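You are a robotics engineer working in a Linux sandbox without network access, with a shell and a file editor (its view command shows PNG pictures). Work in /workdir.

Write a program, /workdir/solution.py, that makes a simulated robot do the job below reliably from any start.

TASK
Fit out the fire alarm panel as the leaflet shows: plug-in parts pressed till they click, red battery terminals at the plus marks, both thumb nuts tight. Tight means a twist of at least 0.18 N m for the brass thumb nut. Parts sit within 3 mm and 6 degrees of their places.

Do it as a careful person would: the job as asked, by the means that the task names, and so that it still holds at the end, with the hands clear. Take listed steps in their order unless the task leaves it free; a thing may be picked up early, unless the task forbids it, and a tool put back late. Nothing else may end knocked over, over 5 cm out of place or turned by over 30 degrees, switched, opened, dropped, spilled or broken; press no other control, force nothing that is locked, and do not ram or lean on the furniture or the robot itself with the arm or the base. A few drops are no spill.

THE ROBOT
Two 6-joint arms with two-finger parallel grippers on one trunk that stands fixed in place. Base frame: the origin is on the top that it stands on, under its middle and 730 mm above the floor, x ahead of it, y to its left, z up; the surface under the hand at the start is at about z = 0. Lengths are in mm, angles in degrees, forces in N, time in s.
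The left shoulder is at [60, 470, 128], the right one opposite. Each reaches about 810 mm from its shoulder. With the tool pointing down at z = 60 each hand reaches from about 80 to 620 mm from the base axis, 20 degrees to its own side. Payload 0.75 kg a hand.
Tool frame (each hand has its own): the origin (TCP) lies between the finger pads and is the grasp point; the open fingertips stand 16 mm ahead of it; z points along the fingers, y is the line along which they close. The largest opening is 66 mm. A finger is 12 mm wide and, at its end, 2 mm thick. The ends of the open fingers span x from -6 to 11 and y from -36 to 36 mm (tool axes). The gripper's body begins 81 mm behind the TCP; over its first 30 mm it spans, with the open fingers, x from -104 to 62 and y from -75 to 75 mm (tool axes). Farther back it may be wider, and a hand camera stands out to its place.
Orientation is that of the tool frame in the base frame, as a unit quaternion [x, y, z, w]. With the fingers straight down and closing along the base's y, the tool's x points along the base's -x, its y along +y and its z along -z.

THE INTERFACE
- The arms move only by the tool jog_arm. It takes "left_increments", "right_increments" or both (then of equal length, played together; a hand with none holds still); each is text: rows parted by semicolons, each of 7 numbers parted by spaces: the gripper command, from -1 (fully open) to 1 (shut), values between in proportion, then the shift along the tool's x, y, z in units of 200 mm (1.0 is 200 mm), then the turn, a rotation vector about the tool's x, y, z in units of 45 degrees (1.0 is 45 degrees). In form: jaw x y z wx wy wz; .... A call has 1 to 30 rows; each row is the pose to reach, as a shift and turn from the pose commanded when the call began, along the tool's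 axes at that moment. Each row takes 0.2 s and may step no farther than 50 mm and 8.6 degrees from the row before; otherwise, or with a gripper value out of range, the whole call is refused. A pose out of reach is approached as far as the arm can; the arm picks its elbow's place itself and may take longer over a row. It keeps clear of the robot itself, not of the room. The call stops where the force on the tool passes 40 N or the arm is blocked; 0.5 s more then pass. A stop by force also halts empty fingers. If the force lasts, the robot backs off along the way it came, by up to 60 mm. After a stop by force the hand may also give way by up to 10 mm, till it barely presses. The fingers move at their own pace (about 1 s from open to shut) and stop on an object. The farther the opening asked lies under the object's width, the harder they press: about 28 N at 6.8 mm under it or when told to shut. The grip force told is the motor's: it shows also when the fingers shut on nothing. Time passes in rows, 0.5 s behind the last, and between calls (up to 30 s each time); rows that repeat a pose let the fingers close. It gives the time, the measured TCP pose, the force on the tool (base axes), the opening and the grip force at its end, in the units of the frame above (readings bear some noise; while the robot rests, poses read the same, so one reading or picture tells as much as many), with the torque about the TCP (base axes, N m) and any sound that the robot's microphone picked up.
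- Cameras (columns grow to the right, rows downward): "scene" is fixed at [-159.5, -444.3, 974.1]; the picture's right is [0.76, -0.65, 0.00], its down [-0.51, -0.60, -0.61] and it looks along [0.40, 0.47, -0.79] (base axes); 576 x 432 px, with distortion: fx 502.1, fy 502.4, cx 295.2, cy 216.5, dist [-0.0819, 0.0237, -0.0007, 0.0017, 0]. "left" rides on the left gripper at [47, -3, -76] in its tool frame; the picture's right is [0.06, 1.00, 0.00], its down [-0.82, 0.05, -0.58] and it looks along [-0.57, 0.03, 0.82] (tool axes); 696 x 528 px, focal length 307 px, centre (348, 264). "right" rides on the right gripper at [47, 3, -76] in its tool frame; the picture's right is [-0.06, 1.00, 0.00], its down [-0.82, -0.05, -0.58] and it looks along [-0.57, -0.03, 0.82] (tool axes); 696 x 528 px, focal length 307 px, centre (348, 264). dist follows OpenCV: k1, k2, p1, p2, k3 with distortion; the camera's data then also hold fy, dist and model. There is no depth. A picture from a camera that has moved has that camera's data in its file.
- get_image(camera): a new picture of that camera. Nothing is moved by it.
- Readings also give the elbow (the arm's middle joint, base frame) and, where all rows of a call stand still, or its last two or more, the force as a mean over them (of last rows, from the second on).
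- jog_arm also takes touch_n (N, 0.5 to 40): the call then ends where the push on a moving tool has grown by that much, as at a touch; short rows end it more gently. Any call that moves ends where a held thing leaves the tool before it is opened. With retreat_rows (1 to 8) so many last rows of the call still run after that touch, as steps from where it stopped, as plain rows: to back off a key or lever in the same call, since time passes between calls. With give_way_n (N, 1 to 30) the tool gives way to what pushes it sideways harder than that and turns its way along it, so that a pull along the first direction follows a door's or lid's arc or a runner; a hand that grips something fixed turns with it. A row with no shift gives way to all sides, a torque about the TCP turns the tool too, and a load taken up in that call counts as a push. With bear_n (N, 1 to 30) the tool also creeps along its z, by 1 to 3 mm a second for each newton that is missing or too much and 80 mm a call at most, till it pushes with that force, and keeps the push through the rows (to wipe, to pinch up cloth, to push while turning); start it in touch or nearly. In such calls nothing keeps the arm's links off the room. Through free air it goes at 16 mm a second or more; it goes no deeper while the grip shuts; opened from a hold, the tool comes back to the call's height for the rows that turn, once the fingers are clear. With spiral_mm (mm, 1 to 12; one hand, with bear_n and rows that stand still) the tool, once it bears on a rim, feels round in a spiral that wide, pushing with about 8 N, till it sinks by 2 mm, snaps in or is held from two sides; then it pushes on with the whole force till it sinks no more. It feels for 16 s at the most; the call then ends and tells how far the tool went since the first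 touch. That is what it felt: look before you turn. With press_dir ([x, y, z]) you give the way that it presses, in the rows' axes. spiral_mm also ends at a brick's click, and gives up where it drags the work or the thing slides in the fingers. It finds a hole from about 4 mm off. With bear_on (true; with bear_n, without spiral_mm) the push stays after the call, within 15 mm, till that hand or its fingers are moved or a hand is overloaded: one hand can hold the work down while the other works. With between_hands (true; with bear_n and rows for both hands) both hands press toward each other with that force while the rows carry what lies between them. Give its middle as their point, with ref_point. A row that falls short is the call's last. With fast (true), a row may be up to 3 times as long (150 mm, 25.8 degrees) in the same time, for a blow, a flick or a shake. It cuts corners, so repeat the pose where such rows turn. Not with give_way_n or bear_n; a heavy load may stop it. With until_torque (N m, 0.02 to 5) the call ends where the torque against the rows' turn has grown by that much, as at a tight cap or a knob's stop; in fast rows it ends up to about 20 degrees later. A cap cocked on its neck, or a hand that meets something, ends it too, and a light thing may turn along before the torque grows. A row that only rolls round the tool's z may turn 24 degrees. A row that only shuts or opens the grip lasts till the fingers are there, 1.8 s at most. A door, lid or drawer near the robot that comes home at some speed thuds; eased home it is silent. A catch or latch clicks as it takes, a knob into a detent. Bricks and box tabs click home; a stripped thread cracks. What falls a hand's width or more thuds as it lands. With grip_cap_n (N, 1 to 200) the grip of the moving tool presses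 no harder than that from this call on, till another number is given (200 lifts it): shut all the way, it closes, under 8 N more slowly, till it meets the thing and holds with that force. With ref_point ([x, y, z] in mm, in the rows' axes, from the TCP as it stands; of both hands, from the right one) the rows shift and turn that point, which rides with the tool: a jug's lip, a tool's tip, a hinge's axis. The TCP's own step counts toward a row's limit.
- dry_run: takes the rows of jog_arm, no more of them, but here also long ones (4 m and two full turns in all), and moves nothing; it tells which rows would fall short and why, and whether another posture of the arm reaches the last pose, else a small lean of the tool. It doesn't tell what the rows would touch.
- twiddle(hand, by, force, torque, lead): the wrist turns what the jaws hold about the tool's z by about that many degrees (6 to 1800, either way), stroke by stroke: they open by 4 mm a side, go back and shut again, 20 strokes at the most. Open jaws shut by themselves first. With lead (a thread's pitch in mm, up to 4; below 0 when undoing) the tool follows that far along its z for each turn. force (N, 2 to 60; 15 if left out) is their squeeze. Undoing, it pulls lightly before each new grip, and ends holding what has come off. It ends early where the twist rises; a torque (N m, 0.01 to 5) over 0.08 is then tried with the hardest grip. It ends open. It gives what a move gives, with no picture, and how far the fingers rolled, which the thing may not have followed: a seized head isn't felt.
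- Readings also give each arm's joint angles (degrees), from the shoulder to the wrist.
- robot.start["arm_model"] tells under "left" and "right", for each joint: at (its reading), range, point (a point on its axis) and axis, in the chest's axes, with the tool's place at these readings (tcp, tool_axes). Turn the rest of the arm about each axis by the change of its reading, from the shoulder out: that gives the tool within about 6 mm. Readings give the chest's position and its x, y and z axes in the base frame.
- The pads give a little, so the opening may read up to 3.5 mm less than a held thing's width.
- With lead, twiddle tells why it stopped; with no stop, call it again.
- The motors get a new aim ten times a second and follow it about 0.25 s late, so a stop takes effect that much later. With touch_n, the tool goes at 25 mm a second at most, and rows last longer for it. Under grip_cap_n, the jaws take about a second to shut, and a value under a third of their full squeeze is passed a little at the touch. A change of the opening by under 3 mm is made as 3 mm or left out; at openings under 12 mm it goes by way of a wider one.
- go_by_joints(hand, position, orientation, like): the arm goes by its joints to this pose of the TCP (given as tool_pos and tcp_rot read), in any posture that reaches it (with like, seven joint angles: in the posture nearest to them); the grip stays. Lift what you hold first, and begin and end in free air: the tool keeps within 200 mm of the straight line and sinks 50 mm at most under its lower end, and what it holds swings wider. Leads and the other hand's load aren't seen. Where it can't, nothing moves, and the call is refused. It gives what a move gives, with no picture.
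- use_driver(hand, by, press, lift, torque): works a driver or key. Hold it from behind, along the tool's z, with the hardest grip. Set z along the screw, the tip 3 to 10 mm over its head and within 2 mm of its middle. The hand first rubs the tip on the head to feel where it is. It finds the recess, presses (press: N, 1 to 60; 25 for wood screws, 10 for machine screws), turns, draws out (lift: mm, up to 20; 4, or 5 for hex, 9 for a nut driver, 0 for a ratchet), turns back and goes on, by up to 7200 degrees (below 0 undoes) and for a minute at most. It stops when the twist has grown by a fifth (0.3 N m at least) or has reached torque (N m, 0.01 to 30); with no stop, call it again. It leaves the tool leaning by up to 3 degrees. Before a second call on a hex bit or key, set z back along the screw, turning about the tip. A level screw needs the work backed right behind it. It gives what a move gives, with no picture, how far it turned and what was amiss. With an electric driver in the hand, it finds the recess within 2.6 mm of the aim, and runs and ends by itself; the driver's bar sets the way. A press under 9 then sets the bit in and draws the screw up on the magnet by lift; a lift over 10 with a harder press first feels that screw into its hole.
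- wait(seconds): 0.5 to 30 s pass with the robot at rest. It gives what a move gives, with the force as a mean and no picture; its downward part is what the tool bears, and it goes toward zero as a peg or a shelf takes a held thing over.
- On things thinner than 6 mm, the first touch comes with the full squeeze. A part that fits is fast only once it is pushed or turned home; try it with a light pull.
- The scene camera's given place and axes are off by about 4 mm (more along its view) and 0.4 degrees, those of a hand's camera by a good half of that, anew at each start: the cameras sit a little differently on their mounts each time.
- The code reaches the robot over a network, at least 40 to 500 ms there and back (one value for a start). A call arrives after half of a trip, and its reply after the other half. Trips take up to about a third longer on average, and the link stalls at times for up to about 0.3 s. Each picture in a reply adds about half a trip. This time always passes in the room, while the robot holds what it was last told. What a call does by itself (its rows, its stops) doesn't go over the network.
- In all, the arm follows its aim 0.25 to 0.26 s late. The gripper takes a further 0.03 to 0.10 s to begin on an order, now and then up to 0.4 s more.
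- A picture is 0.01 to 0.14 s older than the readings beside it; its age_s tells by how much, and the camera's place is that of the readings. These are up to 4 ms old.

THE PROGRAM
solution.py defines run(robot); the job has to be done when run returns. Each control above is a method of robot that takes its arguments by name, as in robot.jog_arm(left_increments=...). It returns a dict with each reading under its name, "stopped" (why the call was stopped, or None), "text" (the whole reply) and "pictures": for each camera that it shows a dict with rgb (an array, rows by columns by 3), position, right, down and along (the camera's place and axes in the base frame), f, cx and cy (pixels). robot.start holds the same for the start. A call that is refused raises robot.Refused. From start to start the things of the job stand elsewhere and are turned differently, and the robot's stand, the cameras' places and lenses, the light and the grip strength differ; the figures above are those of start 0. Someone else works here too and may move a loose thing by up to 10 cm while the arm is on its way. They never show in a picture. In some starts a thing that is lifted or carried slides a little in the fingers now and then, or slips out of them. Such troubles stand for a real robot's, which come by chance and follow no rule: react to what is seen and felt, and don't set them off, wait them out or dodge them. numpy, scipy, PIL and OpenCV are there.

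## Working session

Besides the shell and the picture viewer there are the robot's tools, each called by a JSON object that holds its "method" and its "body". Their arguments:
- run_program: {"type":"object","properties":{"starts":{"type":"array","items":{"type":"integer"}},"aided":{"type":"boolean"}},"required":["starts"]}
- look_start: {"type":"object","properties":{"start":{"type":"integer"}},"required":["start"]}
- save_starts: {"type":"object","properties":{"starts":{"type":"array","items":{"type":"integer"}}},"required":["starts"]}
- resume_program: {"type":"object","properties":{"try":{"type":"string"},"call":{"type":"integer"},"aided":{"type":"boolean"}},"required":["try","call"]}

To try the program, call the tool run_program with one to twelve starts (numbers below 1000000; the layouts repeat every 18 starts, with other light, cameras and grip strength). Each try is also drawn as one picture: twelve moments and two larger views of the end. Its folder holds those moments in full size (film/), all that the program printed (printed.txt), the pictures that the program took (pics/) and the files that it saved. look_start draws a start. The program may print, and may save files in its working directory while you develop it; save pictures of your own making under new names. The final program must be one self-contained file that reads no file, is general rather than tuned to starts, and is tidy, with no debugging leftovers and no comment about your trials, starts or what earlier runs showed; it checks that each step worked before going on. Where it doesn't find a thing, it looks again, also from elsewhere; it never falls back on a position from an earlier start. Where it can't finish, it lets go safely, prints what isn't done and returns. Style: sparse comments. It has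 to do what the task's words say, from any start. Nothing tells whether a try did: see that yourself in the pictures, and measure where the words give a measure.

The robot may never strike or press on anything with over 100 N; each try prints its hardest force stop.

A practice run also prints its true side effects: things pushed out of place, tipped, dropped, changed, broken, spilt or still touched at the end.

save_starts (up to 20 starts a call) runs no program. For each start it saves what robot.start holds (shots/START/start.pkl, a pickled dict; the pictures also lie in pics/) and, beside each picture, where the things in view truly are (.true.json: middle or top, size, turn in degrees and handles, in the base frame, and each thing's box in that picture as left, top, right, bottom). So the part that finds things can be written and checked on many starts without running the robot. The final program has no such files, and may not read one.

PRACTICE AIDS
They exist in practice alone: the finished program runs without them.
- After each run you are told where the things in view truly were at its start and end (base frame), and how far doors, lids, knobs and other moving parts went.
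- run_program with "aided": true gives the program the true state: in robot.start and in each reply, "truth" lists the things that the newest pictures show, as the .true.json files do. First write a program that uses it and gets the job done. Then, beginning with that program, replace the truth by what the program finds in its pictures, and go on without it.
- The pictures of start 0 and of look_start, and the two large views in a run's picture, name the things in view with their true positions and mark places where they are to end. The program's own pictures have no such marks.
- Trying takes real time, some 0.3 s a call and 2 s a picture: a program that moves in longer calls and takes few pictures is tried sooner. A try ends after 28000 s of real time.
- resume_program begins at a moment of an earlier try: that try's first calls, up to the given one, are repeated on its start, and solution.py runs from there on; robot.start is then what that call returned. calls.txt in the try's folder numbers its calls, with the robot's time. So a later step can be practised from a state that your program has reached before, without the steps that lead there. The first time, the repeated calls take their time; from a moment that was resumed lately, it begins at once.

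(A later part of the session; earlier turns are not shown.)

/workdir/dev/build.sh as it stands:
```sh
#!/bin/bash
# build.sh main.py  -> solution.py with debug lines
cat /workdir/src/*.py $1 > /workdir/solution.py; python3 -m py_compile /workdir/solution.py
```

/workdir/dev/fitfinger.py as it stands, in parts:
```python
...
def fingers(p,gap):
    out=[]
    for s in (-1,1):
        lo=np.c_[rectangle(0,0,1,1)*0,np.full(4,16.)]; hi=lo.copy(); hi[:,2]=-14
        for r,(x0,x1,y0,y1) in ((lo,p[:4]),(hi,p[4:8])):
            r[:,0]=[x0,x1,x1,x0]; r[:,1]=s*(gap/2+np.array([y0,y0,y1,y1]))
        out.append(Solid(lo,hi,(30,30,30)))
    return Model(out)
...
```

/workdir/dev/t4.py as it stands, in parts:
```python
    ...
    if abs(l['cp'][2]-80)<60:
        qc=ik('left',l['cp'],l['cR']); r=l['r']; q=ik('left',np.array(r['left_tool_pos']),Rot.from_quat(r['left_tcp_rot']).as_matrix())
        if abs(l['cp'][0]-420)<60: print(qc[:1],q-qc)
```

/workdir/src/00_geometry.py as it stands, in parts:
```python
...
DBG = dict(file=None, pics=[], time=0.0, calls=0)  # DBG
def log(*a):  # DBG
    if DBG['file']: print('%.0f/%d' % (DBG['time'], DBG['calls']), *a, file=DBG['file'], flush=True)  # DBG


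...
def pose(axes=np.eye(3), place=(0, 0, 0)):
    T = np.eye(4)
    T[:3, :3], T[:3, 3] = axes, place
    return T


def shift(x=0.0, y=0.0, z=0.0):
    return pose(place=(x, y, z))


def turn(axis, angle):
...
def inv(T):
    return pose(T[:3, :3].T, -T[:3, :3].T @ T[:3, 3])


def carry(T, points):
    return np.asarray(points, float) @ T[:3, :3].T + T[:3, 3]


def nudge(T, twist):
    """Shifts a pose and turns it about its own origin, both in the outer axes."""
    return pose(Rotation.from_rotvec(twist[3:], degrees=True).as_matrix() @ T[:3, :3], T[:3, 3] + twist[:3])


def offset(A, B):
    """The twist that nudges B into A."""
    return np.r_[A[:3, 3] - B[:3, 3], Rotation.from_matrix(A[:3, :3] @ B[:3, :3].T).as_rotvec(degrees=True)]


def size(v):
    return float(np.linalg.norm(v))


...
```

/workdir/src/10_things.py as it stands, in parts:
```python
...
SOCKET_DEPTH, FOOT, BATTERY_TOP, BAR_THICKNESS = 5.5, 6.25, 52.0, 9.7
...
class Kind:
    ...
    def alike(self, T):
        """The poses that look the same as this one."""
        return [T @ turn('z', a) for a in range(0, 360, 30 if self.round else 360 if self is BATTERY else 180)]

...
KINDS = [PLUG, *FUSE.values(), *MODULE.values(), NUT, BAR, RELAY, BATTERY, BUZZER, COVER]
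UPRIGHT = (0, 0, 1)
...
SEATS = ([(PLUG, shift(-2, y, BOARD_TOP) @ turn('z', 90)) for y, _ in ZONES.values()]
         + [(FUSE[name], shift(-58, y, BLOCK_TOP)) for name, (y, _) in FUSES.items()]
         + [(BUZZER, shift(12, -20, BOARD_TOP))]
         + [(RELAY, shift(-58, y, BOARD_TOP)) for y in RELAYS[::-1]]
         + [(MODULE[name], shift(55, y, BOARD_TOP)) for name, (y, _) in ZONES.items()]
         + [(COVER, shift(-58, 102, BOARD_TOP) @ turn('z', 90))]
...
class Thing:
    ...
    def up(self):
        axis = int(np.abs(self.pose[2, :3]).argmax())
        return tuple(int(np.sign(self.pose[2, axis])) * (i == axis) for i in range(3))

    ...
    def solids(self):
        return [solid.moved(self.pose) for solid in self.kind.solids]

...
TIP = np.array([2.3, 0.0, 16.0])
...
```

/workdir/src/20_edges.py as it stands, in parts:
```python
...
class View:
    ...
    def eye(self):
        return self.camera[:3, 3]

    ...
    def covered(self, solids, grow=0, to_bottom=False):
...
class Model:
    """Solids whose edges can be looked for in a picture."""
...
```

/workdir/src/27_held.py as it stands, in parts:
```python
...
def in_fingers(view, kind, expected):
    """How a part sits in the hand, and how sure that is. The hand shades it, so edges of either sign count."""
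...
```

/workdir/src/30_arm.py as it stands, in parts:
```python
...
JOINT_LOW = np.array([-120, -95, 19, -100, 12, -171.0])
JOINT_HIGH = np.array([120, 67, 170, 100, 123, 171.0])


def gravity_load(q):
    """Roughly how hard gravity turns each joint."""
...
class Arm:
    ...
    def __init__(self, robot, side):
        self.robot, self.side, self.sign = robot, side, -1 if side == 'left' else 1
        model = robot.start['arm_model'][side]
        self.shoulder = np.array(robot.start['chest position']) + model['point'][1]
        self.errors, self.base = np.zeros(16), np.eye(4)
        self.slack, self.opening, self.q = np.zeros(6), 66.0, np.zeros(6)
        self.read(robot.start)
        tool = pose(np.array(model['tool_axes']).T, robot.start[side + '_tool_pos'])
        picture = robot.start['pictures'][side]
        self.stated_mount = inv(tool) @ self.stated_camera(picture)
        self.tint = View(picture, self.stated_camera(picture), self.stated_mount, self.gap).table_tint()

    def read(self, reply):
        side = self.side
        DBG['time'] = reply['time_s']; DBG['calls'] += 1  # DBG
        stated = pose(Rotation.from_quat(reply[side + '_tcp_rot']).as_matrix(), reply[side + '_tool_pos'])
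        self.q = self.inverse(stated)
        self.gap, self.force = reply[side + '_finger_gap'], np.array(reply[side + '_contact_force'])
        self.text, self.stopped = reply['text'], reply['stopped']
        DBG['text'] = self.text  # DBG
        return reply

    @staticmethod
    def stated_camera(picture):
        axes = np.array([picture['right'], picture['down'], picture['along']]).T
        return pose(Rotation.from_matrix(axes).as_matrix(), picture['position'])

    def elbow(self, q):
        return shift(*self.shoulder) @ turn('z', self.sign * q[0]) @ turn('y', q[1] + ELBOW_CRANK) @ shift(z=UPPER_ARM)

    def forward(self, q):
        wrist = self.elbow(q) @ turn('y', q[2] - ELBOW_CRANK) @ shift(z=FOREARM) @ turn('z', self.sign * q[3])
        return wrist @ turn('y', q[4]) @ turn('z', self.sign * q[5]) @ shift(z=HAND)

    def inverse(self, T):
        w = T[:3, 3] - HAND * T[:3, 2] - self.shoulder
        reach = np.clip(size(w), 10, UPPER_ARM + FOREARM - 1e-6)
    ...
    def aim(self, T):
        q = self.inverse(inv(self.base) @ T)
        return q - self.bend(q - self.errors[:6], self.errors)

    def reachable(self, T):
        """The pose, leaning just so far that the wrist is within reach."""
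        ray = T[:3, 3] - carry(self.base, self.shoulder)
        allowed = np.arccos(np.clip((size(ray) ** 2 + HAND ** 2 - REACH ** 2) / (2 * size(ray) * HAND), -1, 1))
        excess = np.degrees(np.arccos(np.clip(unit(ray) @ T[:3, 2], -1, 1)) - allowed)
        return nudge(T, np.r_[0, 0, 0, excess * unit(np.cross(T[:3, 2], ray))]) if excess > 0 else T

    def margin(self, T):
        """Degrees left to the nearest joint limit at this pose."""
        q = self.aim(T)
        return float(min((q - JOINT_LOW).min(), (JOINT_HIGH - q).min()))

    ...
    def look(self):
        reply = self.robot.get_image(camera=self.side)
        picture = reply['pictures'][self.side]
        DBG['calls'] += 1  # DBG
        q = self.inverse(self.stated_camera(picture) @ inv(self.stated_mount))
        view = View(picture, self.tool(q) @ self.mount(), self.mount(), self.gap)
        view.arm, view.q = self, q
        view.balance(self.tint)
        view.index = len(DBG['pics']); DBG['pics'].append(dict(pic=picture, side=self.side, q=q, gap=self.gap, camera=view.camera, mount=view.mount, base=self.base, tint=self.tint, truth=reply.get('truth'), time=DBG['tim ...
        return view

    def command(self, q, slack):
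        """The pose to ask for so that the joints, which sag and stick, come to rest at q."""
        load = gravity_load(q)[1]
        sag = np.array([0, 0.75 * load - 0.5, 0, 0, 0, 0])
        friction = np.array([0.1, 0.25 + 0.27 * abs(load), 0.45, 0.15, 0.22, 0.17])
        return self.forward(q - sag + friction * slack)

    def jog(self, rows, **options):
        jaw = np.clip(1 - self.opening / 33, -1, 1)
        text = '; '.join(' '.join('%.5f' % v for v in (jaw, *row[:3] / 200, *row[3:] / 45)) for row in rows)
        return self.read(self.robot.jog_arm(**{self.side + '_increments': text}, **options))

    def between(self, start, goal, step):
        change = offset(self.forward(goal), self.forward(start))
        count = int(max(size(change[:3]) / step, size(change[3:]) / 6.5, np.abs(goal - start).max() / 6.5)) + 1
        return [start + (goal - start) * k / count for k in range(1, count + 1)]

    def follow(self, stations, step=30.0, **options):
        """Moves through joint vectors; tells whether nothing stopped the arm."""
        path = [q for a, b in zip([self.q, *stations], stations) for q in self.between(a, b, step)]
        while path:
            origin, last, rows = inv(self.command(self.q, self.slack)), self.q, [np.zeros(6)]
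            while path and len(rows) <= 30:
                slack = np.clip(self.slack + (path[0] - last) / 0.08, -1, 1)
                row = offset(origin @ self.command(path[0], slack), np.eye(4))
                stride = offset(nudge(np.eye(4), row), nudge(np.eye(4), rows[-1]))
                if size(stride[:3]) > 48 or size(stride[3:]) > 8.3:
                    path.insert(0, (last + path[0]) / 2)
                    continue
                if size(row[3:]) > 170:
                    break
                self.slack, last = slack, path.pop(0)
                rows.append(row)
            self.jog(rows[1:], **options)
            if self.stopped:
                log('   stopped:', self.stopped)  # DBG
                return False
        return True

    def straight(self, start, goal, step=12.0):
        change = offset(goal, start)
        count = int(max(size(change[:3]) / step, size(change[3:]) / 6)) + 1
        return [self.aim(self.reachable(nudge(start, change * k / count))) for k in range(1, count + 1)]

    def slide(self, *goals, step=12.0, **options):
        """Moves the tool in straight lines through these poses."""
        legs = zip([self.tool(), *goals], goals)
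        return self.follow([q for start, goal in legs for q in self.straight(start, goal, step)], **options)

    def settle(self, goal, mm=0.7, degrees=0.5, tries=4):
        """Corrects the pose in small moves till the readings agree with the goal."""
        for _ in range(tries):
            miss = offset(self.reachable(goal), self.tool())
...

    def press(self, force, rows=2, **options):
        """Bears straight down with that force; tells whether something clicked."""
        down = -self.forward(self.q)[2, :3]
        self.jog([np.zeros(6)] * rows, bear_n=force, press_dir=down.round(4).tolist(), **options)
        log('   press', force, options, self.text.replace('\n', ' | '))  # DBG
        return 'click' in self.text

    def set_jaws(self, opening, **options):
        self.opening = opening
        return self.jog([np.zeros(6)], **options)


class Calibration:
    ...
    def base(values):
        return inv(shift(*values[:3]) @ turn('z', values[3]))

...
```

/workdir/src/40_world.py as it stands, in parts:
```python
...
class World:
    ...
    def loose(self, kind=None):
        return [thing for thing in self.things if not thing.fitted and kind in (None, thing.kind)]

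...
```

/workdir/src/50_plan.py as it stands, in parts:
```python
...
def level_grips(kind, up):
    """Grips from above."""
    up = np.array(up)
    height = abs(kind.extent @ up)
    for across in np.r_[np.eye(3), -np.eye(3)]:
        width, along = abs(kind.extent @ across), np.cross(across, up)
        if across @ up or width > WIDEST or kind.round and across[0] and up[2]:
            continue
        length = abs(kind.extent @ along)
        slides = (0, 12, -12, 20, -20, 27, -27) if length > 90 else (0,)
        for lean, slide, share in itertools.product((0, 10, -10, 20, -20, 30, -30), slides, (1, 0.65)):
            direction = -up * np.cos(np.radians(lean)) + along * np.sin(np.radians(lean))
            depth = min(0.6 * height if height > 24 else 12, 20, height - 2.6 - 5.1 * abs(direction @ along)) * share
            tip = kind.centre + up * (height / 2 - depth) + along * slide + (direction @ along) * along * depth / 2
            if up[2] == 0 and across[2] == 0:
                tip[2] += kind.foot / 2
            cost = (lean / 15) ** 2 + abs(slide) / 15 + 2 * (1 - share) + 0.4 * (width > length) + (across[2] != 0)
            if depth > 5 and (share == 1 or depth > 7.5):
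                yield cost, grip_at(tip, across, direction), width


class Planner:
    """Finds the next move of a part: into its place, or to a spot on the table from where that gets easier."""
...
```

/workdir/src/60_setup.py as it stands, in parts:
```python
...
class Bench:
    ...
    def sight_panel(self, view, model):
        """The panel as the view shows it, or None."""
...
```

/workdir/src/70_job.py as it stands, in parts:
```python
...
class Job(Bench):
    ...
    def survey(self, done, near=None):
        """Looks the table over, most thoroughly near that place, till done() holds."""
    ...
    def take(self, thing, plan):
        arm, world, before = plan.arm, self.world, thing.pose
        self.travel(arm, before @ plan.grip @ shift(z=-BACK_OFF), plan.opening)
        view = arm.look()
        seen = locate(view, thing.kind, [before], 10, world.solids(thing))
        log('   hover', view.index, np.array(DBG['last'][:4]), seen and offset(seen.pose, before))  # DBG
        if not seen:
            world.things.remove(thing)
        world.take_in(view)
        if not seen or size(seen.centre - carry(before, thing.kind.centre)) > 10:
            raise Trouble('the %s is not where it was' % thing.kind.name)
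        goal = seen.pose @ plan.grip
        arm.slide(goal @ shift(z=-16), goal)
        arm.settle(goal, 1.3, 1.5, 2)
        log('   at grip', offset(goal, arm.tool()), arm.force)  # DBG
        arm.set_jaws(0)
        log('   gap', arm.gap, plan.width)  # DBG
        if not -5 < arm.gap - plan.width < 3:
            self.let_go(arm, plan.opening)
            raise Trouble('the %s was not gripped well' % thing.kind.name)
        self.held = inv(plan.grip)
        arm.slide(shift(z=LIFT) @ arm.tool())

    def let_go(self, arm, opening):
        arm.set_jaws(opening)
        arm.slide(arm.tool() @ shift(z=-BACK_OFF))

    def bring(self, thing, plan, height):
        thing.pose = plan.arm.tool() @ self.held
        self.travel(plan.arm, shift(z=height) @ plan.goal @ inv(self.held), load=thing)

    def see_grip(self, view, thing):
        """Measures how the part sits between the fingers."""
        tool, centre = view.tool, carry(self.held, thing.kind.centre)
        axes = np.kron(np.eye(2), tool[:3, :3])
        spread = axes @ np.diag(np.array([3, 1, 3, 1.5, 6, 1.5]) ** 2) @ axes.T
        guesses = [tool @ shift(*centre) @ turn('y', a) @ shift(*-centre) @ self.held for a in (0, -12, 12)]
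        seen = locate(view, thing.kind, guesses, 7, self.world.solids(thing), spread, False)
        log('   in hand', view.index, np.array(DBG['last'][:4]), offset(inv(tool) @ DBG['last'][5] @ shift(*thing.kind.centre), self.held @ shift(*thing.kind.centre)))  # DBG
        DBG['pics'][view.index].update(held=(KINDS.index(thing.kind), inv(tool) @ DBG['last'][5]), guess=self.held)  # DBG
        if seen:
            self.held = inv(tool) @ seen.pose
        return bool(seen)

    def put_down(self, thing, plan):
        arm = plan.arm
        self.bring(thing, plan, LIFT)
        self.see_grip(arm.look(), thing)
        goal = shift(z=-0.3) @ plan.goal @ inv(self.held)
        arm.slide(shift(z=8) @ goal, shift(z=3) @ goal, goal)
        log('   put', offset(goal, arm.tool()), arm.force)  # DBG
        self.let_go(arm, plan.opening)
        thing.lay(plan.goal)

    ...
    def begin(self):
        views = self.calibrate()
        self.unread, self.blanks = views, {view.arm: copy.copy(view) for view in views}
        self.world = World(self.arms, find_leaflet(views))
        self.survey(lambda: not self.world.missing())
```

View /tmp/m.png

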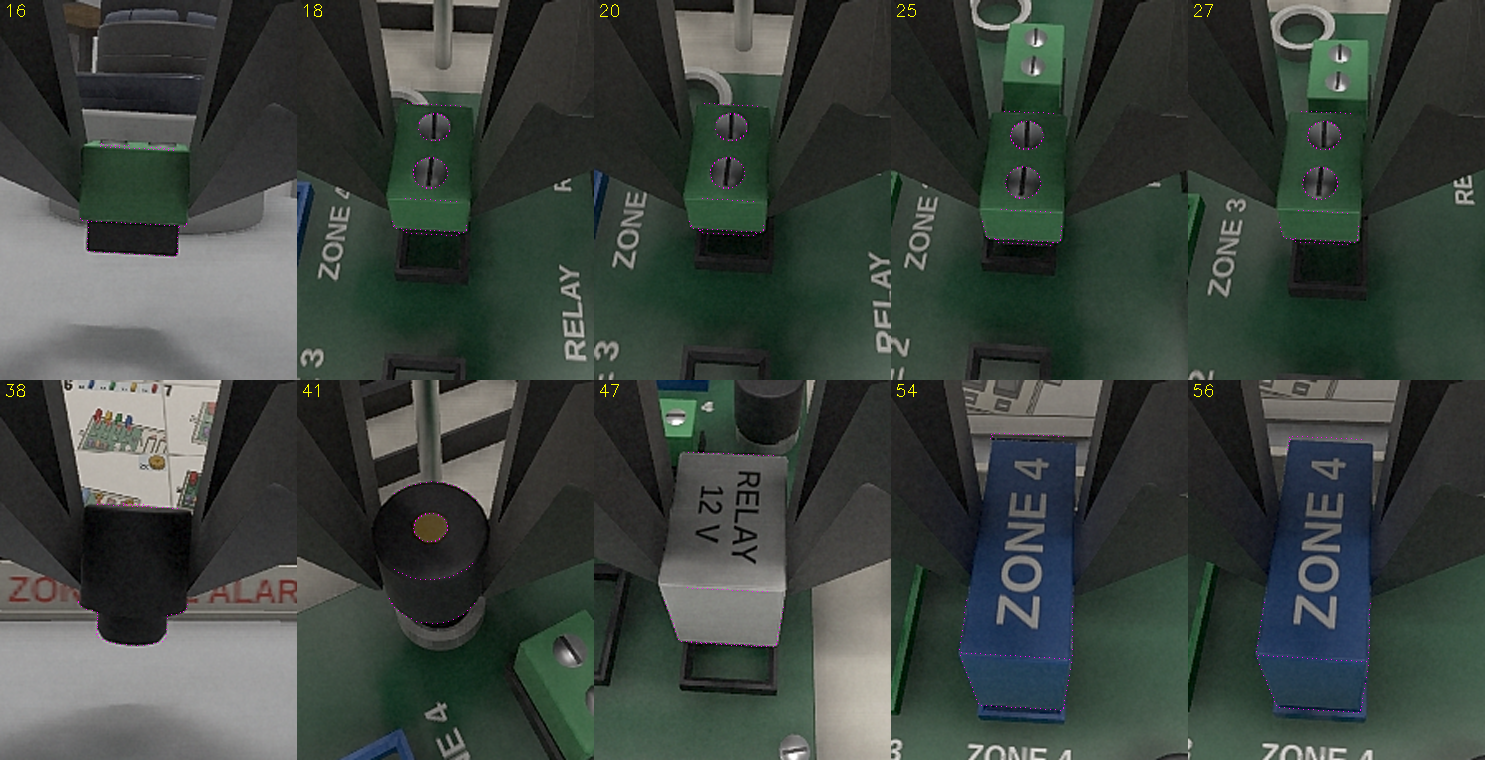

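```bash
cd /workdir && python3 - <<'E'
p='src/30_arm.py'; s=open(p).read()
s=s.replace('''JOINT_HIGH = np.array([120, 67, 170, 100, 123, 171.0])
''','''JOINT_HIGH = np.array([120, 67, 170, 100, 123, 171.0])
STIFFNESS = np.array([2.0, 5.2, 4.2, 1.0, 2.2, 0.5])  # N m per degree
''')
s=s.replace('''        self.read(robot.start)
''','''        self.read(robot.start)
        self.anchor()
''')
s=s.replace("dict(pic=picture, side","dict(pic={k: v for k, v in picture.items() if k != 'rgb'}, side")
a=s.index('    def command(self'); b=s.index('    def between(')
s=s[:a]+'''    def command(self, q, slack):
        """The pose to ask for so that the joints, which sag and stick, come to rest at q."""
        load = gravity_load(q)[1]
        sag = np.array([0, 0.65 * load - 0.5, 0, 0, 0, 0])
        friction = np.array([0.14, 0.4 + 0.13 * abs(load), 0.4, 0.17, 0.2, 0.2])
        return self.forward(q - sag + friction * slack)

    def give(self, q, force):
        """How far the joints yield when the fingertips push with that force."""
        tips = np.array([carry(self.tool(q + step), TIP) for step in np.r_[np.eye(6) * 0.01, np.zeros((1, 6))]])
        return np.degrees((tips[:6] - tips[6]) / 10) @ force / STIFFNESS

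    def anchor(self):
        self.aimed, self.ordered = self.q, self.command(self.q, self.slack)

    def jog(self, rows, **options):
        jaw = np.clip(1 - self.opening / 33, -1, 1)
        text = '; '.join(' '.join('%.5f' % v for v in (jaw, *row[:3] / 200, *row[3:] / 45)) for row in rows)
        self.ordered = self.ordered @ nudge(np.eye(4), rows[-1])
        reply = self.read(self.robot.jog_arm(**{self.side + '_increments': text}, **options))
        if 'now the measured one' in self.text:
            self.aimed, self.ordered = self.q, self.forward(self.q)
        return reply

'''+s[b:]
a=s.index('    def follow('); b=s.index('    def straight(')
s=s[:a]+'''    def follow(self, stations, step=30.0, **options):
        """Moves through joint vectors; tells whether nothing stopped the arm."""
        path = [q for a, b in zip([self.aimed, *stations], stations) for q in self.between(a, b, step)]
        while path:
            origin, rows = inv(self.ordered), [np.zeros(6)]
            while path and len(rows) <= 30:
                slack = np.clip(self.slack + (path[0] - self.aimed) / 0.08, -1, 1)
                row = offset(origin @ self.command(path[0], slack), np.eye(4))
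                stride = offset(nudge(np.eye(4), row), nudge(np.eye(4), rows[-1]))
                excess = max(size(stride[:3]) / 48, size(stride[3:]) / 8.3)
                if size(row[3:]) > 170:
                    break
                if excess > 1:
                    rows.append(rows[-1] + (row - rows[-1]) * 0.6 / excess)
                    continue
                self.slack, self.aimed = slack, path.pop(0)
                rows.append(row)
            self.jog(rows[1:], **options)
            if self.stopped:
                log('   stopped:', self.stopped)  # DBG
                return False
            if not path:
                self.anchor()
        return True

    def bear(self, *steps):
        """Goes through poses, each with a force to push with, and lets the arm yield to what it meets."""
        origin, rows = inv(self.ordered), []
        for T, force in steps:
            q = self.aim(self.reachable(T))
            self.slack, self.aimed = np.clip(self.slack + (q - self.aimed) / 0.08, -1, 1), q
            rows.append(offset(origin @ self.command(q + self.give(q, force), self.slack), np.eye(4)))
        self.jog(rows)

'''+s[b:]
s=s.replace("legs = zip([self.tool(), *goals], goals)","legs = zip([self.tool(self.aimed), *goals], goals)")
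a=s.index('    def press('); b=s.index('    def set_jaws(')
s=s[:a]+s[b:]
open(p,'w').write(s)
p='src/50_plan.py'; s=open(p).read()
s=s.replace("depth = min(0.6 * height if height > 24 else 12, 20, height - 2.6 - 5.1 * abs(direction @ along)) * share",
"depth = min(max(0.6 * height, 12), 20, height - 2.6 - 5.1 * abs(direction @ along) - 1.3 * kind.foot * up[2]) * share")
open(p,'w').write(s)
p='src/70_job.py'; s=open(p).read()
s=s.replace('''        self.held = inv(plan.grip)
''','''        self.held = self.gripped(inv(arm.tool()) @ seen.pose, plan)
''')
s=s.replace('''    def let_go(''','''    @staticmethod
    def gripped(before, plan):
        """The fingers centre a part and square it up; the rest stays as it was."""
        change = offset(before @ plan.grip, np.eye(4)) * [1, 0, 1, 0, 1, 0]
        return nudge(np.eye(4), change) @ inv(plan.grip)

    def let_go(''')
a=s.index('    def see_grip('); b=s.index('    def put_down(')
s=s[:a]+'''    def see_grip(self, view, thing):
        """Measures how the part sits between the fingers."""
        held, share = in_fingers(view, thing.kind, self.held)
        log('   in hand', view.index, '%.2f' % share, offset(held, self.held), DBG['held'][:3])  # DBG
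        DBG['pics'][view.index].update(held=(KINDS.index(thing.kind), held), guess=self.held)  # DBG
        if share > 0.6:
            self.held = held
        return share > 0.6

'''+s[b:]
open(p,'w').write(s)
E
cat > dev/main_lab.py <<'E'
def lab(job,kind,seat0,n):
    rng=np.random.default_rng(1); L=DBG['L']=[]
    for _ in range(6):
        thing=min(job.world.loose(kind),key=lambda t:size(t.centre-seat0[:3,3])-500*(t.up==UPRIGHT))
        plan=Planner(job.world,thing,kind.alike(seat0),job.failed).plan()
        log('PLAN',kind.name,plan.arm.side,plan.cost,plan.final,thing.centre,plan.grip[:3,2],plan.grip[:3,1])
        try:
            job.take(thing,plan)
            if plan.final: break
            job.put_down(thing,plan)
        except Trouble as t:
            log('TROUBLE',t)
            if not job.world.loose(kind): job.survey(lambda: job.world.loose(kind))
    arm=plan.arm; job.bring(thing,plan,18)
    model=Model(job.world.panel); S={}
    def look(tag):
        view=arm.look(); old=job.held; job.see_grip(view,thing)
        view.free&=~view.covered(Thing(kind,view.tool@job.held).solids(),4)
        fit=job.sight_panel(view,model); s=fit.pose@plan.goal
        log('LOOK',tag,'part by picture',offset(inv(s)@view.tool@job.held,np.eye(4)))
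        if tag=='in': job.held=old
        else: S['seat']=s
    look('hover')
    half=(kind.extent[:2]-3)/2 if not kind.round else np.array([4.9,4.9])
    def tool(xy,depth,u=(0,0),tilt=0):
        u=np.array(u); c=np.r_[u*half,0]
        a=np.minimum(np.degrees(1.4/(2*half-1)),8)*tilt*u*(0.5 if kind.round else 1)
        return S['seat']@shift(*xy,SOCKET_DEPTH-depth)@shift(*c)@turn('y',a[0])@turn('x',-a[1])@shift(*-c)@inv(job.held)
    def F(x,y,z): return S['seat'][:3,:3]@[x,y,z]
    def where(u=(0,0)):
        c=shift(*np.r_[np.array(u)*half,0]); return offset(inv(S['seat']@shift(z=SOCKET_DEPTH)@c)@arm.tool()@job.held@c,np.eye(4))
    inward=S['seat'][:3,:3].T@(carry(arm.base,arm.shoulder)-S['seat'][:3,3]); log('inward',inward,'q',arm.q,'seat axes',S['seat'][:2,:2].ravel())
    probed=0
    for k in range(n):
        mode='straight' if k%5==4 else 'corner'
        u=np.sign(inward[:2])*([1,1] if k%2==0 else rng.choice([-1,1],2)); err=rng.uniform(-1,1,2)*(0.9 if k>1 and mode=='corner' else 0)
        h=rng.choice([1.2,2.2]); f=rng.choice([1.5,3,5]); d=1.3
        if mode=='straight': u=np.zeros(2)
        if arm.margin(tool(err,0,u,1))<0: u=np.sign(inward[:2])*(mode!='straight')
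        arm.slide(tool(err-2*d*u,-12,u,1),tool(err-1.6*d*u,-7,u,1)); w0=where(u)
        arm.slide(tool(err-1.3*d*u,-4,u,1)); arm.slide(tool(err-d*u,-1.5,u,1)); w1=where(u)
        O=np.zeros(3)
        if mode=='straight':
            arm.bear(*[(tool(err,z),O) for z in (0,1.2,2.4,3.2)]); w2=w3=w4=where(u); F2=F3=F4=arm.force
        else:
            arm.bear(*[(tool(err-d*u,z,u,1),O) for z in (h-1.3,h)]); w2=where(u); F2=arm.force
            arm.slack[1:3]=0
            arm.bear(*[(tool(err+(t*2.3-d)*u,min(h,1.6),u,1),F(*(u*f*t*0.7),0)) for t in (0.0,0.33,0.66,1,1)]); w3=where(u); F3=arm.force
            arm.bear(*[(tool(err+u,1.6+t*1.6,u,1-0.8*t),F(*(u*f*0.7),-2*t)) for t in (0.25,0.5,0.75,1)]); w4=where(u); F4=arm.force
        ok=w4[2]<-2.3; R=S['seat'][:3,:3].T
        log('TRIAL',k,mode,'OK' if ok else 'FAIL','u',u,'in',u*np.sign(inward[:2]),'err',err,'h',h,'f',f,'| hover miss',w1[:3]-np.r_[err-d*u,1.5],'| down',w2[:3],R@F2,'| slid',w3[:3],R@F3,'| end',w4,R@F4, arm.stopped or '', 'snap' in arm.text)
        L.append(dict(k=k,mode=mode,u=u,err=err,h=h,f=f,w=(w0,w1,w2,w3,w4),F=(R@F2,R@F3,R@F4),ok=ok))
        if 'snap' in arm.text or arm.gap<5: return
        if ok and probed<2 and k>=probed*12:
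            probed+=1; c=w4[:2]-0.35*u
            arm.bear(*[(tool(c,3.0),O)]*2); log('PROBE centre',where(),R@arm.force); look('in')
            for x,y in ((1,0),(-1,0),(0,1),(0,-1)):
                for g in (3,7):
                    arm.bear(*[(tool(c,3.0),F(x*g,y*g,-1))]*2); r=arm.robot
                    log('PROBE',x*g,y*g,where(),R@arm.force,'dq',arm.inverse(arm.ordered)-arm.q)
                    L.append(dict(mode='probe',q=arm.q,qc=arm.inverse(arm.ordered),F=arm.base[:3,:3].T@arm.force,Fb=arm.force,text=arm.text))
            arm.bear((tool(c,3.0),O)); w4=np.r_[c,0]
        arm.slide(tool(w4[:2],1.5),tool(w4[:2],-10),step=6)
        if not ok or k%8==7: look('hover')
    arm.slide(tool(-2*d*np.sign(inward[:2]),-12,np.sign(inward[:2]),1)); u=np.sign(inward[:2]); err=np.zeros(2)
    arm.slide(tool(-1.3*d*u,-4,u,1)); arm.slide(tool(-d*u,-1.5,u,1)); arm.bear(*[(tool(-d*u,z,u,1),O) for z in (0.7,2)]); arm.slack[1:3]=0
    arm.bear(*[(tool((t*2.3-d)*u,1.6,u,1),F(*(u*t*2),0)) for t in (0.0,0.33,0.66,1,1)],*[(tool(u,1.6+t*1.6,u,1-0.8*t),F(*(u*2),-2*t)) for t in (0.25,0.5,0.75,1)])
    w=where(u); c=w[:2]-0.35*u
    if w[2]<-2.3:
        for g in (0,4,8,12,16,20,25,30):
            arm.bear(*[(tool(c,5.5),F(0,0,-g))]*2); log('PRESS',g,where(),R@arm.force,'snap' in arm.text)
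            if 'snap' in arm.text: break
        arm.bear(*[(tool(c,5.5),O)]*2); log('RELAX',where(),R@arm.force); look('in')
    job.let_go(arm,plan.width+6)

def run(robot):
    DBG['file']=open('log.txt','w')
    try:
        import glob,json
        job=Job(robot)
        tag=int(abs(robot.start['left_tool_pos'][0])*10)
        which=LABS[min(LABS,key=lambda k:abs(k-tag))]
        if which==0:
            a=job.left
            for q in ([-4,-10,157,51,45,52],[-4,-5,150,51,45,52],[-4,0,143,51,48,52],[-4,5,136,51,52,52],[-4,-10,150,0,45,0],[-4,-10,150,0,45,170],[40,-5,150,0,60,0],[40,0,145,0,75,0]):
                T=a.forward(np.array(q,float)); r=offset(inv(a.forward(a.q))@T,np.eye(4))
                log('DRY',q,T[:3,3],robot.dry_run(left_increments=' '.join('%.4f'%v for v in (-1,*r[:3]/200,*r[3:]/45)))['text'][-300:])
        job.begin()
        lab(job,*SEATS[which],36)
    finally:
        DBG.pop('file').close(); DBG['file']=None; DBG.pop('last',None); pickle.dump(DBG,open('dbg.pkl','wb'))
E
python3 - <<'E'
import pickle
for s in range(18): print(s, int(abs(pickle.load(open(f'/workdir/shots/{s}/start.pkl','rb'))['left_tool_pos'][0])*10), end='; ')
E
```

```text
0 3749; 1 2760; 2 3038; 3 3472; 4 3435; 5 3328; 6 3633; 7 2925; 8 2712; 9 3515; 10 3139; 11 3478; 12 3762; 13 4054; 14 3594; 15 3135; 16 3302; 17 3114; 
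```

```bash
cd /workdir && sed -i "s/self.gap, self.force = reply\[side + '_finger_gap'\], np.array(reply\[side + '_contact_force'\])/self.gap, self.force = reply[side + '_finger_gap'], self.base[:3, :3] @ reply[side + '_contact_force']/" src/30_arm.py && grep -n "contact_force" src/30_arm.py && echo 'LABS={2760:0,3038:4,3472:7,3435:8,3328:10,3633:2}' >> dev/main_lab.py && dev/build.sh dev/main_lab.py
```

```text
40:        self.gap, self.force = reply[side + '_finger_gap'], self.base[:3, :3] @ reply[side + '_contact_force']
```

{"method": "run_program", "body": {"starts": [1,2,3,4,5,6]}}

```text
start 1: the program ran to its end; ended at 588 s after 364 calls; force stops 0; side effects: none; picture: runs/011_start1/film.png
truly, at the start (base frame, mm): standby battery middle [441.0, -256.0, 29.0], turned 136.0 degrees; standby battery middle [270.0, -269.0, 29.0], turned 30.0 degrees; red clamp bar middle [355.0, -316.0, 5.0], turned 99.0 degrees; red zone module middle [506.0, 342.0, 9.0], turned 133.0 degrees; green terminal plug middle [258.0, 201.0, 8.0], turned -83.0 degrees; yellow zone module middle [438.0, 247.0, 9.0], turned -121.0 degrees; green terminal plug middle [251.0, 75.0, 8.0], turned -121.0 degrees; green zone module middle [179.0, 335.0, 9.0], turned -172.0 degrees; green terminal plug middle [160.0, 11.0, 8.0], turned -175.0 degrees; blue zone module middle [186.0, 181.0, 9.0], turned -57.0 degrees; green terminal plug middle [209.0, -56.0, 8.0], turned 30.0 degrees; purple fuse middle [122.0, 262.0, 6.0], turned 135.0 degrees; orange fuse middle [275.0, 334.0, 6.0], turned 114.0 degrees; brown fuse middle [259.0, 397.0, 6.0], turned 9.0 degrees; white relay middle [533.0, 270.0, 11.0], turned 35.0 degrees; white relay middle [322.0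, 227.0, 11.0], turned -36.0 degrees
truly, at the end (base frame, mm): standby battery middle [441.0, -256.0, 29.0], turned 136.0 degrees; standby battery middle [270.0, -269.0, 29.0], turned 30.0 degrees; red clamp bar middle [355.0, -316.0, 5.0], turned 99.0 degrees; green terminal plug middle [258.0, 201.0, 8.0], turned -83.0 degrees; yellow zone module middle [438.0, 247.0, 9.0], turned -121.0 degrees; green terminal plug middle [390.0, 12.0, 23.0], turned 92.0 degrees; green zone module middle [179.0, 335.0, 9.0], turned -172.0 degrees; green terminal plug middle [160.0, 11.0, 8.0], turned -175.0 degrees; blue zone module middle [186.0, 181.0, 9.0], turned -57.0 degrees; green terminal plug middle [209.0, -56.0, 8.0], turned 30.0 degrees; purple fuse middle [122.0, 262.0, 6.0], turned 135.0 degrees; orange fuse middle [275.0, 334.0, 6.0], turned 114.0 degrees; brown fuse middle [259.0, 397.0, 6.0], turned 9.0 degrees; white relay middle [322.0, 227.0, 11.0], turned -36.0 degrees; black buzzer middle [487.0, 182.0, 11.0], turned -36.0 degrees; clear fuse cover middle [105.0, -148.0, 15.0], turned 109.0 degrees

start 2: the program ran to its end; ended at 510 s after 356 calls; force stops 0; side effects: none; picture: runs/011_start2/film.png
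truly, at the start (base frame, mm): standby battery middle [448.0, -240.0, 29.0], turned -176.0 degrees; standby battery middle [545.0, -307.0, 29.0], turned 49.0 degrees; red clamp bar middle [378.0, -338.0, 5.0], turned 85.0 degrees; red zone module middle [158.0, 26.0, 9.0], turned -82.0 degrees; green terminal plug middle [242.0, 144.0, 11.0], turned -105.0 degrees; yellow zone module middle [222.0, 207.0, 9.0], turned -112.0 degrees; green terminal plug middle [223.0, 50.0, 8.0], turned 140.0 degrees; green zone module middle [498.0, 363.0, 9.0], turned 0.0 degrees; green terminal plug middle [212.0, -35.0, 8.0], turned 175.0 degrees; blue zone module middle [240.0, 388.0, 9.0], turned -36.0 degrees; green terminal plug middle [230.0, -84.0, 8.0], turned 120.0 degrees; purple fuse middle [331.0, 259.0, 6.0], turned 69.0 degrees; orange fuse middle [416.0, 256.0, 6.0], turned -173.0 degrees; brown fuse middle [384.0, 363.0, 6.0], turned -105.0 degrees; white relay middle [480.0, 281.0, 11.0], turned 85.0 degrees; white relay middle [183.0, 311.0, 11.0], turned 94.0 degrees
truly, at the end (base frame, mm): standby battery middle [448.0, -240.0, 29.0], turned -176.0 degrees; standby battery middle [545.0, -307.0, 29.0], turned 49.0 degrees; red clamp bar middle [378.0, -338.0, 5.0], turned 85.0 degrees; red zone module middle [158.0, 26.0, 9.0], turned -82.0 degrees; green terminal plug middle [242.0, 144.0, 11.0], turned -105.0 degrees; yellow zone module middle [222.0, 207.0, 9.0], turned -112.0 degrees; green terminal plug middle [223.0, 50.0, 8.0], turned 140.0 degrees; green zone module middle [498.0, 363.0, 9.0], turned 0.0 degrees; green terminal plug middle [212.0, -35.0, 8.0], turned 175.0 degrees; blue zone module middle [240.0, 388.0, 9.0], turned -36.0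 degrees; green terminal plug middle [230.0, -84.0, 8.0], turned 120.0 degrees; orange fuse middle [416.0, 256.0, 6.0], turned -173.0 degrees; brown fuse middle [332.0, 74.0, 28.0], turned 91.0 degrees; white relay middle [480.0, 281.0, 11.0], turned 85.0 degrees; white relay middle [183.0, 311.0, 11.0], turned 94.0 degrees; black buzzer middle [163.0, 253.0, 11.0], turned 91.0 degrees

start 3: the program ran to its end; ended at 631 s after 386 calls; force stops 0; side effects: none; picture: runs/011_start3/film.png
truly, at the start (base frame, mm): standby battery middle [406.0, -231.0, 29.0], turned -134.0 degrees; standby battery middle [537.0, -284.0, 29.0], turned -154.0 degrees; red clamp bar middle [214.0, -263.0, 5.0], turned -86.0 degrees; red zone module middle [399.0, 232.0, 9.0], turned -146.0 degrees; green terminal plug middle [129.0, 191.0, 8.0], turned -15.0 degrees; yellow zone module middle [484.0, 274.0, 9.0], turned -149.0 degrees; green terminal plug middle [219.0, 29.0, 8.0], turned 145.0 degrees; green zone module middle [397.0, 449.0, 9.0], turned 161.0 degrees; green terminal plug middle [263.0, 31.0, 8.0], turned -146.0 degrees; blue zone module middle [211.0, 232.0, 9.0], turned -65.0 degrees; green terminal plug middle [203.0, -79.0, 8.0], turned -95.0 degrees; purple fuse middle [574.0, 344.0, 6.0], turned 37.0 degrees; orange fuse middle [462.0, 347.0, 6.0], turned 132.0 degrees; brown fuse middle [296.0, 363.0, 6.0], turned -61.0 degrees; white relay middle [318.0, 293.0, 11.0], turned -165.0 degrees; white relay middle [204.0, 315.0, 11.0], turned -84.0 degrees
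truly, at the end (base frame, mm): standby battery middle [406.0, -231.0, 29.0], turned -134.0 degrees; standby battery middle [537.0, -284.0, 29.0], turned -154.0 degrees; red clamp bar middle [214.0, -263.0, 5.0], turned -86.0 degrees; red zone module middle [399.0, 232.0, 9.0], turned -146.0 degrees; green terminal plug middle [129.0, 191.0, 8.0], turned -15.0 degrees; yellow zone module middle [484.0, 274.0, 9.0], turned -149.0 degrees; green terminal plug middle [219.0, 29.0, 8.0], turned 145.0 degrees; green zone module middle [397.0, 449.0, 9.0], turned 161.0 degrees; green terminal plug middle [263.0, 31.0, 8.0], turned -146.0 degrees; blue zone module middle [211.0, 232.0, 9.0], turned -65.0 degrees; green terminal plug middle [203.0, -79.0, 8.0], turned -95.0 degrees; purple fuse middle [574.0, 344.0, 6.0], turned 37.0 degrees; orange fuse middle [462.0, 347.0, 6.0], turned 132.0 degrees; brown fuse middle [296.0, 363.0, 6.0], turned -61.0 degrees; white relay middle [318.0, 293.0, 11.0], turned -165.0 degrees; white relay middle [204.0, 315.0, 11.0], turned -84.0 degrees

start 4: the program crashed; ended at 256 s after 79 calls; force stops 2, the hardest at 44 N; side effects: none; picture: runs/011_start4/film.png
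truly, at the start (base frame, mm): standby battery middle [418.0, -212.0, 29.0], turned -60.0 degrees; standby battery middle [405.0, -281.0, 29.0], turned -84.0 degrees; red clamp bar middle [321.0, -277.0, 5.0], turned -89.0 degrees; red zone module middle [330.0, 350.0, 9.0], turned -140.0 degrees; green terminal plug middle [129.0, 42.0, 8.0], turned 6.0 degrees; yellow zone module middle [213.0, 441.0, 9.0], turned 135.0 degrees; green terminal plug middle [79.0, 45.0, 8.0], turned 95.0 degrees; green zone module middle [230.0, 218.0, 9.0], turned 121.0 degrees; green terminal plug middle [233.0, 150.0, 8.0], turned -164.0 degrees; blue zone module middle [426.0, 339.0, 9.0], turned -3.0 degrees; green terminal plug middle [153.0, -32.0, 8.0], turned 3.0 degrees; purple fuse middle [329.0, 272.0, 6.0], turned -29.0 degrees; orange fuse middle [257.0, 316.0, 6.0], turned -127.0 degrees; white relay middle [454.0, 249.0, 11.0], turned 111.0 degrees; white relay middle [250.0, -22.0, 11.0], turned -128.0 degrees; black buzzer middle [392.0, 250.0, 11.0], turned -135.0 degrees
truly, at the end (base frame, mm): standby battery middle [418.0, -212.0, 29.0], turned -60.0 degrees; standby battery middle [405.0, -281.0, 29.0], turned -84.0 degrees; red clamp bar middle [321.0, -277.0, 5.0], turned -89.0 degrees; red zone module middle [330.0, 350.0, 9.0], turned -140.0 degrees; green terminal plug middle [129.0, 42.0, 8.0], turned 6.0 degrees; yellow zone module middle [213.0, 441.0, 9.0], turned 135.0 degrees; green terminal plug middle [79.0, 45.0, 8.0], turned 95.0 degrees; green zone module middle [230.0, 218.0, 9.0], turned 121.0 degrees; green terminal plug middle [233.0, 150.0, 8.0], turned -164.0 degrees; blue zone module middle [426.0, 339.0, 9.0], turned -3.0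 degrees; green terminal plug middle [153.0, -32.0, 8.0], turned 3.0 degrees; purple fuse middle [329.0, 272.0, 6.0], turned -29.0 degrees; orange fuse middle [257.0, 316.0, 6.0], turned -127.0 degrees; brown fuse middle [490.0, 384.0, 6.0], turned 141.0 degrees; white relay middle [221.0, 65.0, 11.0], turned -30.0 degrees; white relay middle [221.0, 25.0, 11.0], turned -28.0 degrees
Traceback (most recent call last):
  File "solution.py", line 1690, in run
    lab(job,*SEATS[which],36)
    ~~~^^^^^^^^^^^^^^^^^^^^^^
  File "solution.py", line 1657, in lab
    arm.bear(*[(tool(c,3.0),O)]*2); log('PROBE centre',where(),R@arm.force); look('in')
                                                                             ~~~~^^^^^^
  File "solution.py", line 1620, in look
    fit=job.sight_panel(view,model); s=fit.pose@plan.goal
                                       ^^^^^^^^
AttributeError: 'NoneType' object has no attribute 'pose'

start 5: the program ran to its end; ended at 573 s after 374 calls; force stops 0; side effects: none; picture: runs/011_start5/film.png
truly, at the start (base frame, mm): standby battery middle [393.0, -219.0, 29.0], turned -88.0 degrees; standby battery middle [373.0, -315.0, 29.0], turned 141.0 degrees; red clamp bar middle [562.0, -330.0, 5.0], turned 8.0 degrees; red zone module middle [185.0, 348.0, 9.0], turned -83.0 degrees; green terminal plug middle [259.0, 132.0, 8.0], turned -9.0 degrees; yellow zone module middle [410.0, 258.0, 9.0], turned 172.0 degrees; green terminal plug middle [210.0, 104.0, 8.0], turned -8.0 degrees; green zone module middle [294.0, 255.0, 9.0], turned -93.0 degrees; green terminal plug middle [245.0, -122.0, 8.0], turned -14.0 degrees; blue zone module middle [98.0, 94.0, 9.0], turned 99.0 degrees; green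 terminal plug middle [173.0, -4.0, 8.0], turned 140.0 degrees; purple fuse middle [381.0, 384.0, 6.0], turned 37.0 degrees; orange fuse middle [103.0, 252.0, 6.0], turned 107.0 degrees; brown fuse middle [517.0, 258.0, 6.0], turned -146.0 degrees; white relay middle [457.0, 333.0, 11.0], turned -103.0 degrees; white relay middle [513.0, -75.0, 11.0], turned 98.0 degrees
truly, at the end (base frame, mm): standby battery middle [393.0, -219.0, 29.0], turned -88.0 degrees; standby battery middle [373.0, -315.0, 29.0], turned 141.0 degrees; red clamp bar middle [562.0, -330.0, 5.0], turned 8.0 degrees; red zone module middle [185.0, 348.0, 9.0], turned -83.0 degrees; green terminal plug middle [259.0, 132.0, 8.0], turned -9.0 degrees; yellow zone module middle [410.0, 258.0, 9.0], turned 172.0 degrees; green terminal plug middle [210.0, 104.0, 8.0], turned -8.0 degrees; green zone module middle [294.0, 255.0, 9.0], turned -93.0 degrees; green terminal plug middle [245.0, -122.0, 8.0], turned -14.0 degrees; blue zone module middle [445.0, 12.0, 31.0], turned 90.0 degrees; green terminal plug middle [173.0, -4.0, 8.0], turned 140.0 degrees; purple fuse middle [381.0, 384.0, 6.0], turned 37.0 degrees; orange fuse middle [103.0, 252.0, 6.0], turned 107.0 degrees; brown fuse middle [517.0, 258.0, 6.0], turned -146.0 degrees; white relay middle [457.0, 333.0, 11.0], turned -103.0 degrees; white relay middle [513.0, -75.0, 11.0], turned 98.0 degrees

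start 6: the program ran to its end; ended at 651 s after 382 calls; force stops 0; side effects: none; picture: runs/011_start6/film.png
truly, at the start (base frame, mm): standby battery middle [371.0, -93.0, 29.0], turned -78.0 degrees; standby battery middle [357.0, -200.0, 29.0], turned 146.0 degrees; red clamp bar middle [97.0, -137.0, 5.0], turned -54.0 degrees; red zone module middle [440.0, 443.0, 9.0], turned 146.0 degrees; green terminal plug middle [83.0, 136.0, 8.0], turned -95.0 degrees; yellow zone module middle [330.0, 413.0, 9.0], turned -147.0 degrees; green terminal plug middle [205.0, 243.0, 8.0], turned 50.0 degrees; green zone module middle [490.0, 455.0, 9.0], turned -177.0 degrees; green terminal plug middle [175.0, 43.0, 8.0], turned -44.0 degrees; blue zone module middle [57.0, 312.0, 9.0], turned -18.0 degrees; green terminal plug middle [137.0, 93.0, 8.0], turned 165.0 degrees; purple fuse middle [243.0, 519.0, 6.0], turned -106.0 degrees; orange fuse middle [248.0, 382.0, 6.0], turned -177.0 degrees; brown fuse middle [155.0, 359.0, 6.0], turned 41.0 degrees; white relay middle [306.0, 570.0, 11.0], turned 113.0 degrees; white relay middle [254.0, 439.0, 11.0], turned 134.0 degrees
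truly, at the end (base frame, mm): standby battery middle [371.0, -93.0, 29.0], turned -78.0 degrees; standby battery middle [357.0, -200.0, 29.0], turned 146.0 degrees; red clamp bar middle [97.0, -137.0, 5.0], turned -54.0 degrees; green terminal plug middle [83.0, 136.0, 8.0], turned -95.0 degrees; yellow zone module middle [330.0, 413.0, 9.0], turned -147.0 degrees; green terminal plug middle [338.0, 242.0, 22.0], turned 91.0 degrees; green terminal plug middle [175.0, 43.0, 8.0], turned -44.0 degrees; blue zone module middle [57.0, 312.0, 9.0], turned -18.0 degrees; green terminal plug middle [137.0, 93.0, 8.0], turned 165.0 degrees; purple fuse middle [243.0, 519.0, 6.0], turned -106.0 degrees; orange fuse middle [248.0, 382.0, 6.0], turned -177.0 degrees; brown fuse middle [155.0, 359.0, 6.0], turned 41.0 degrees; white relay middle [306.0, 570.0, 11.0], turned 113.0 degrees; white relay middle [254.0, 439.0, 11.0], turned 134.0 degrees; black buzzer middle [462.0, 230.0, 11.0], turned 1.0 degrees; clear fuse cover middle [477.0, -175.0, 15.0], turned 54.0 degrees
```

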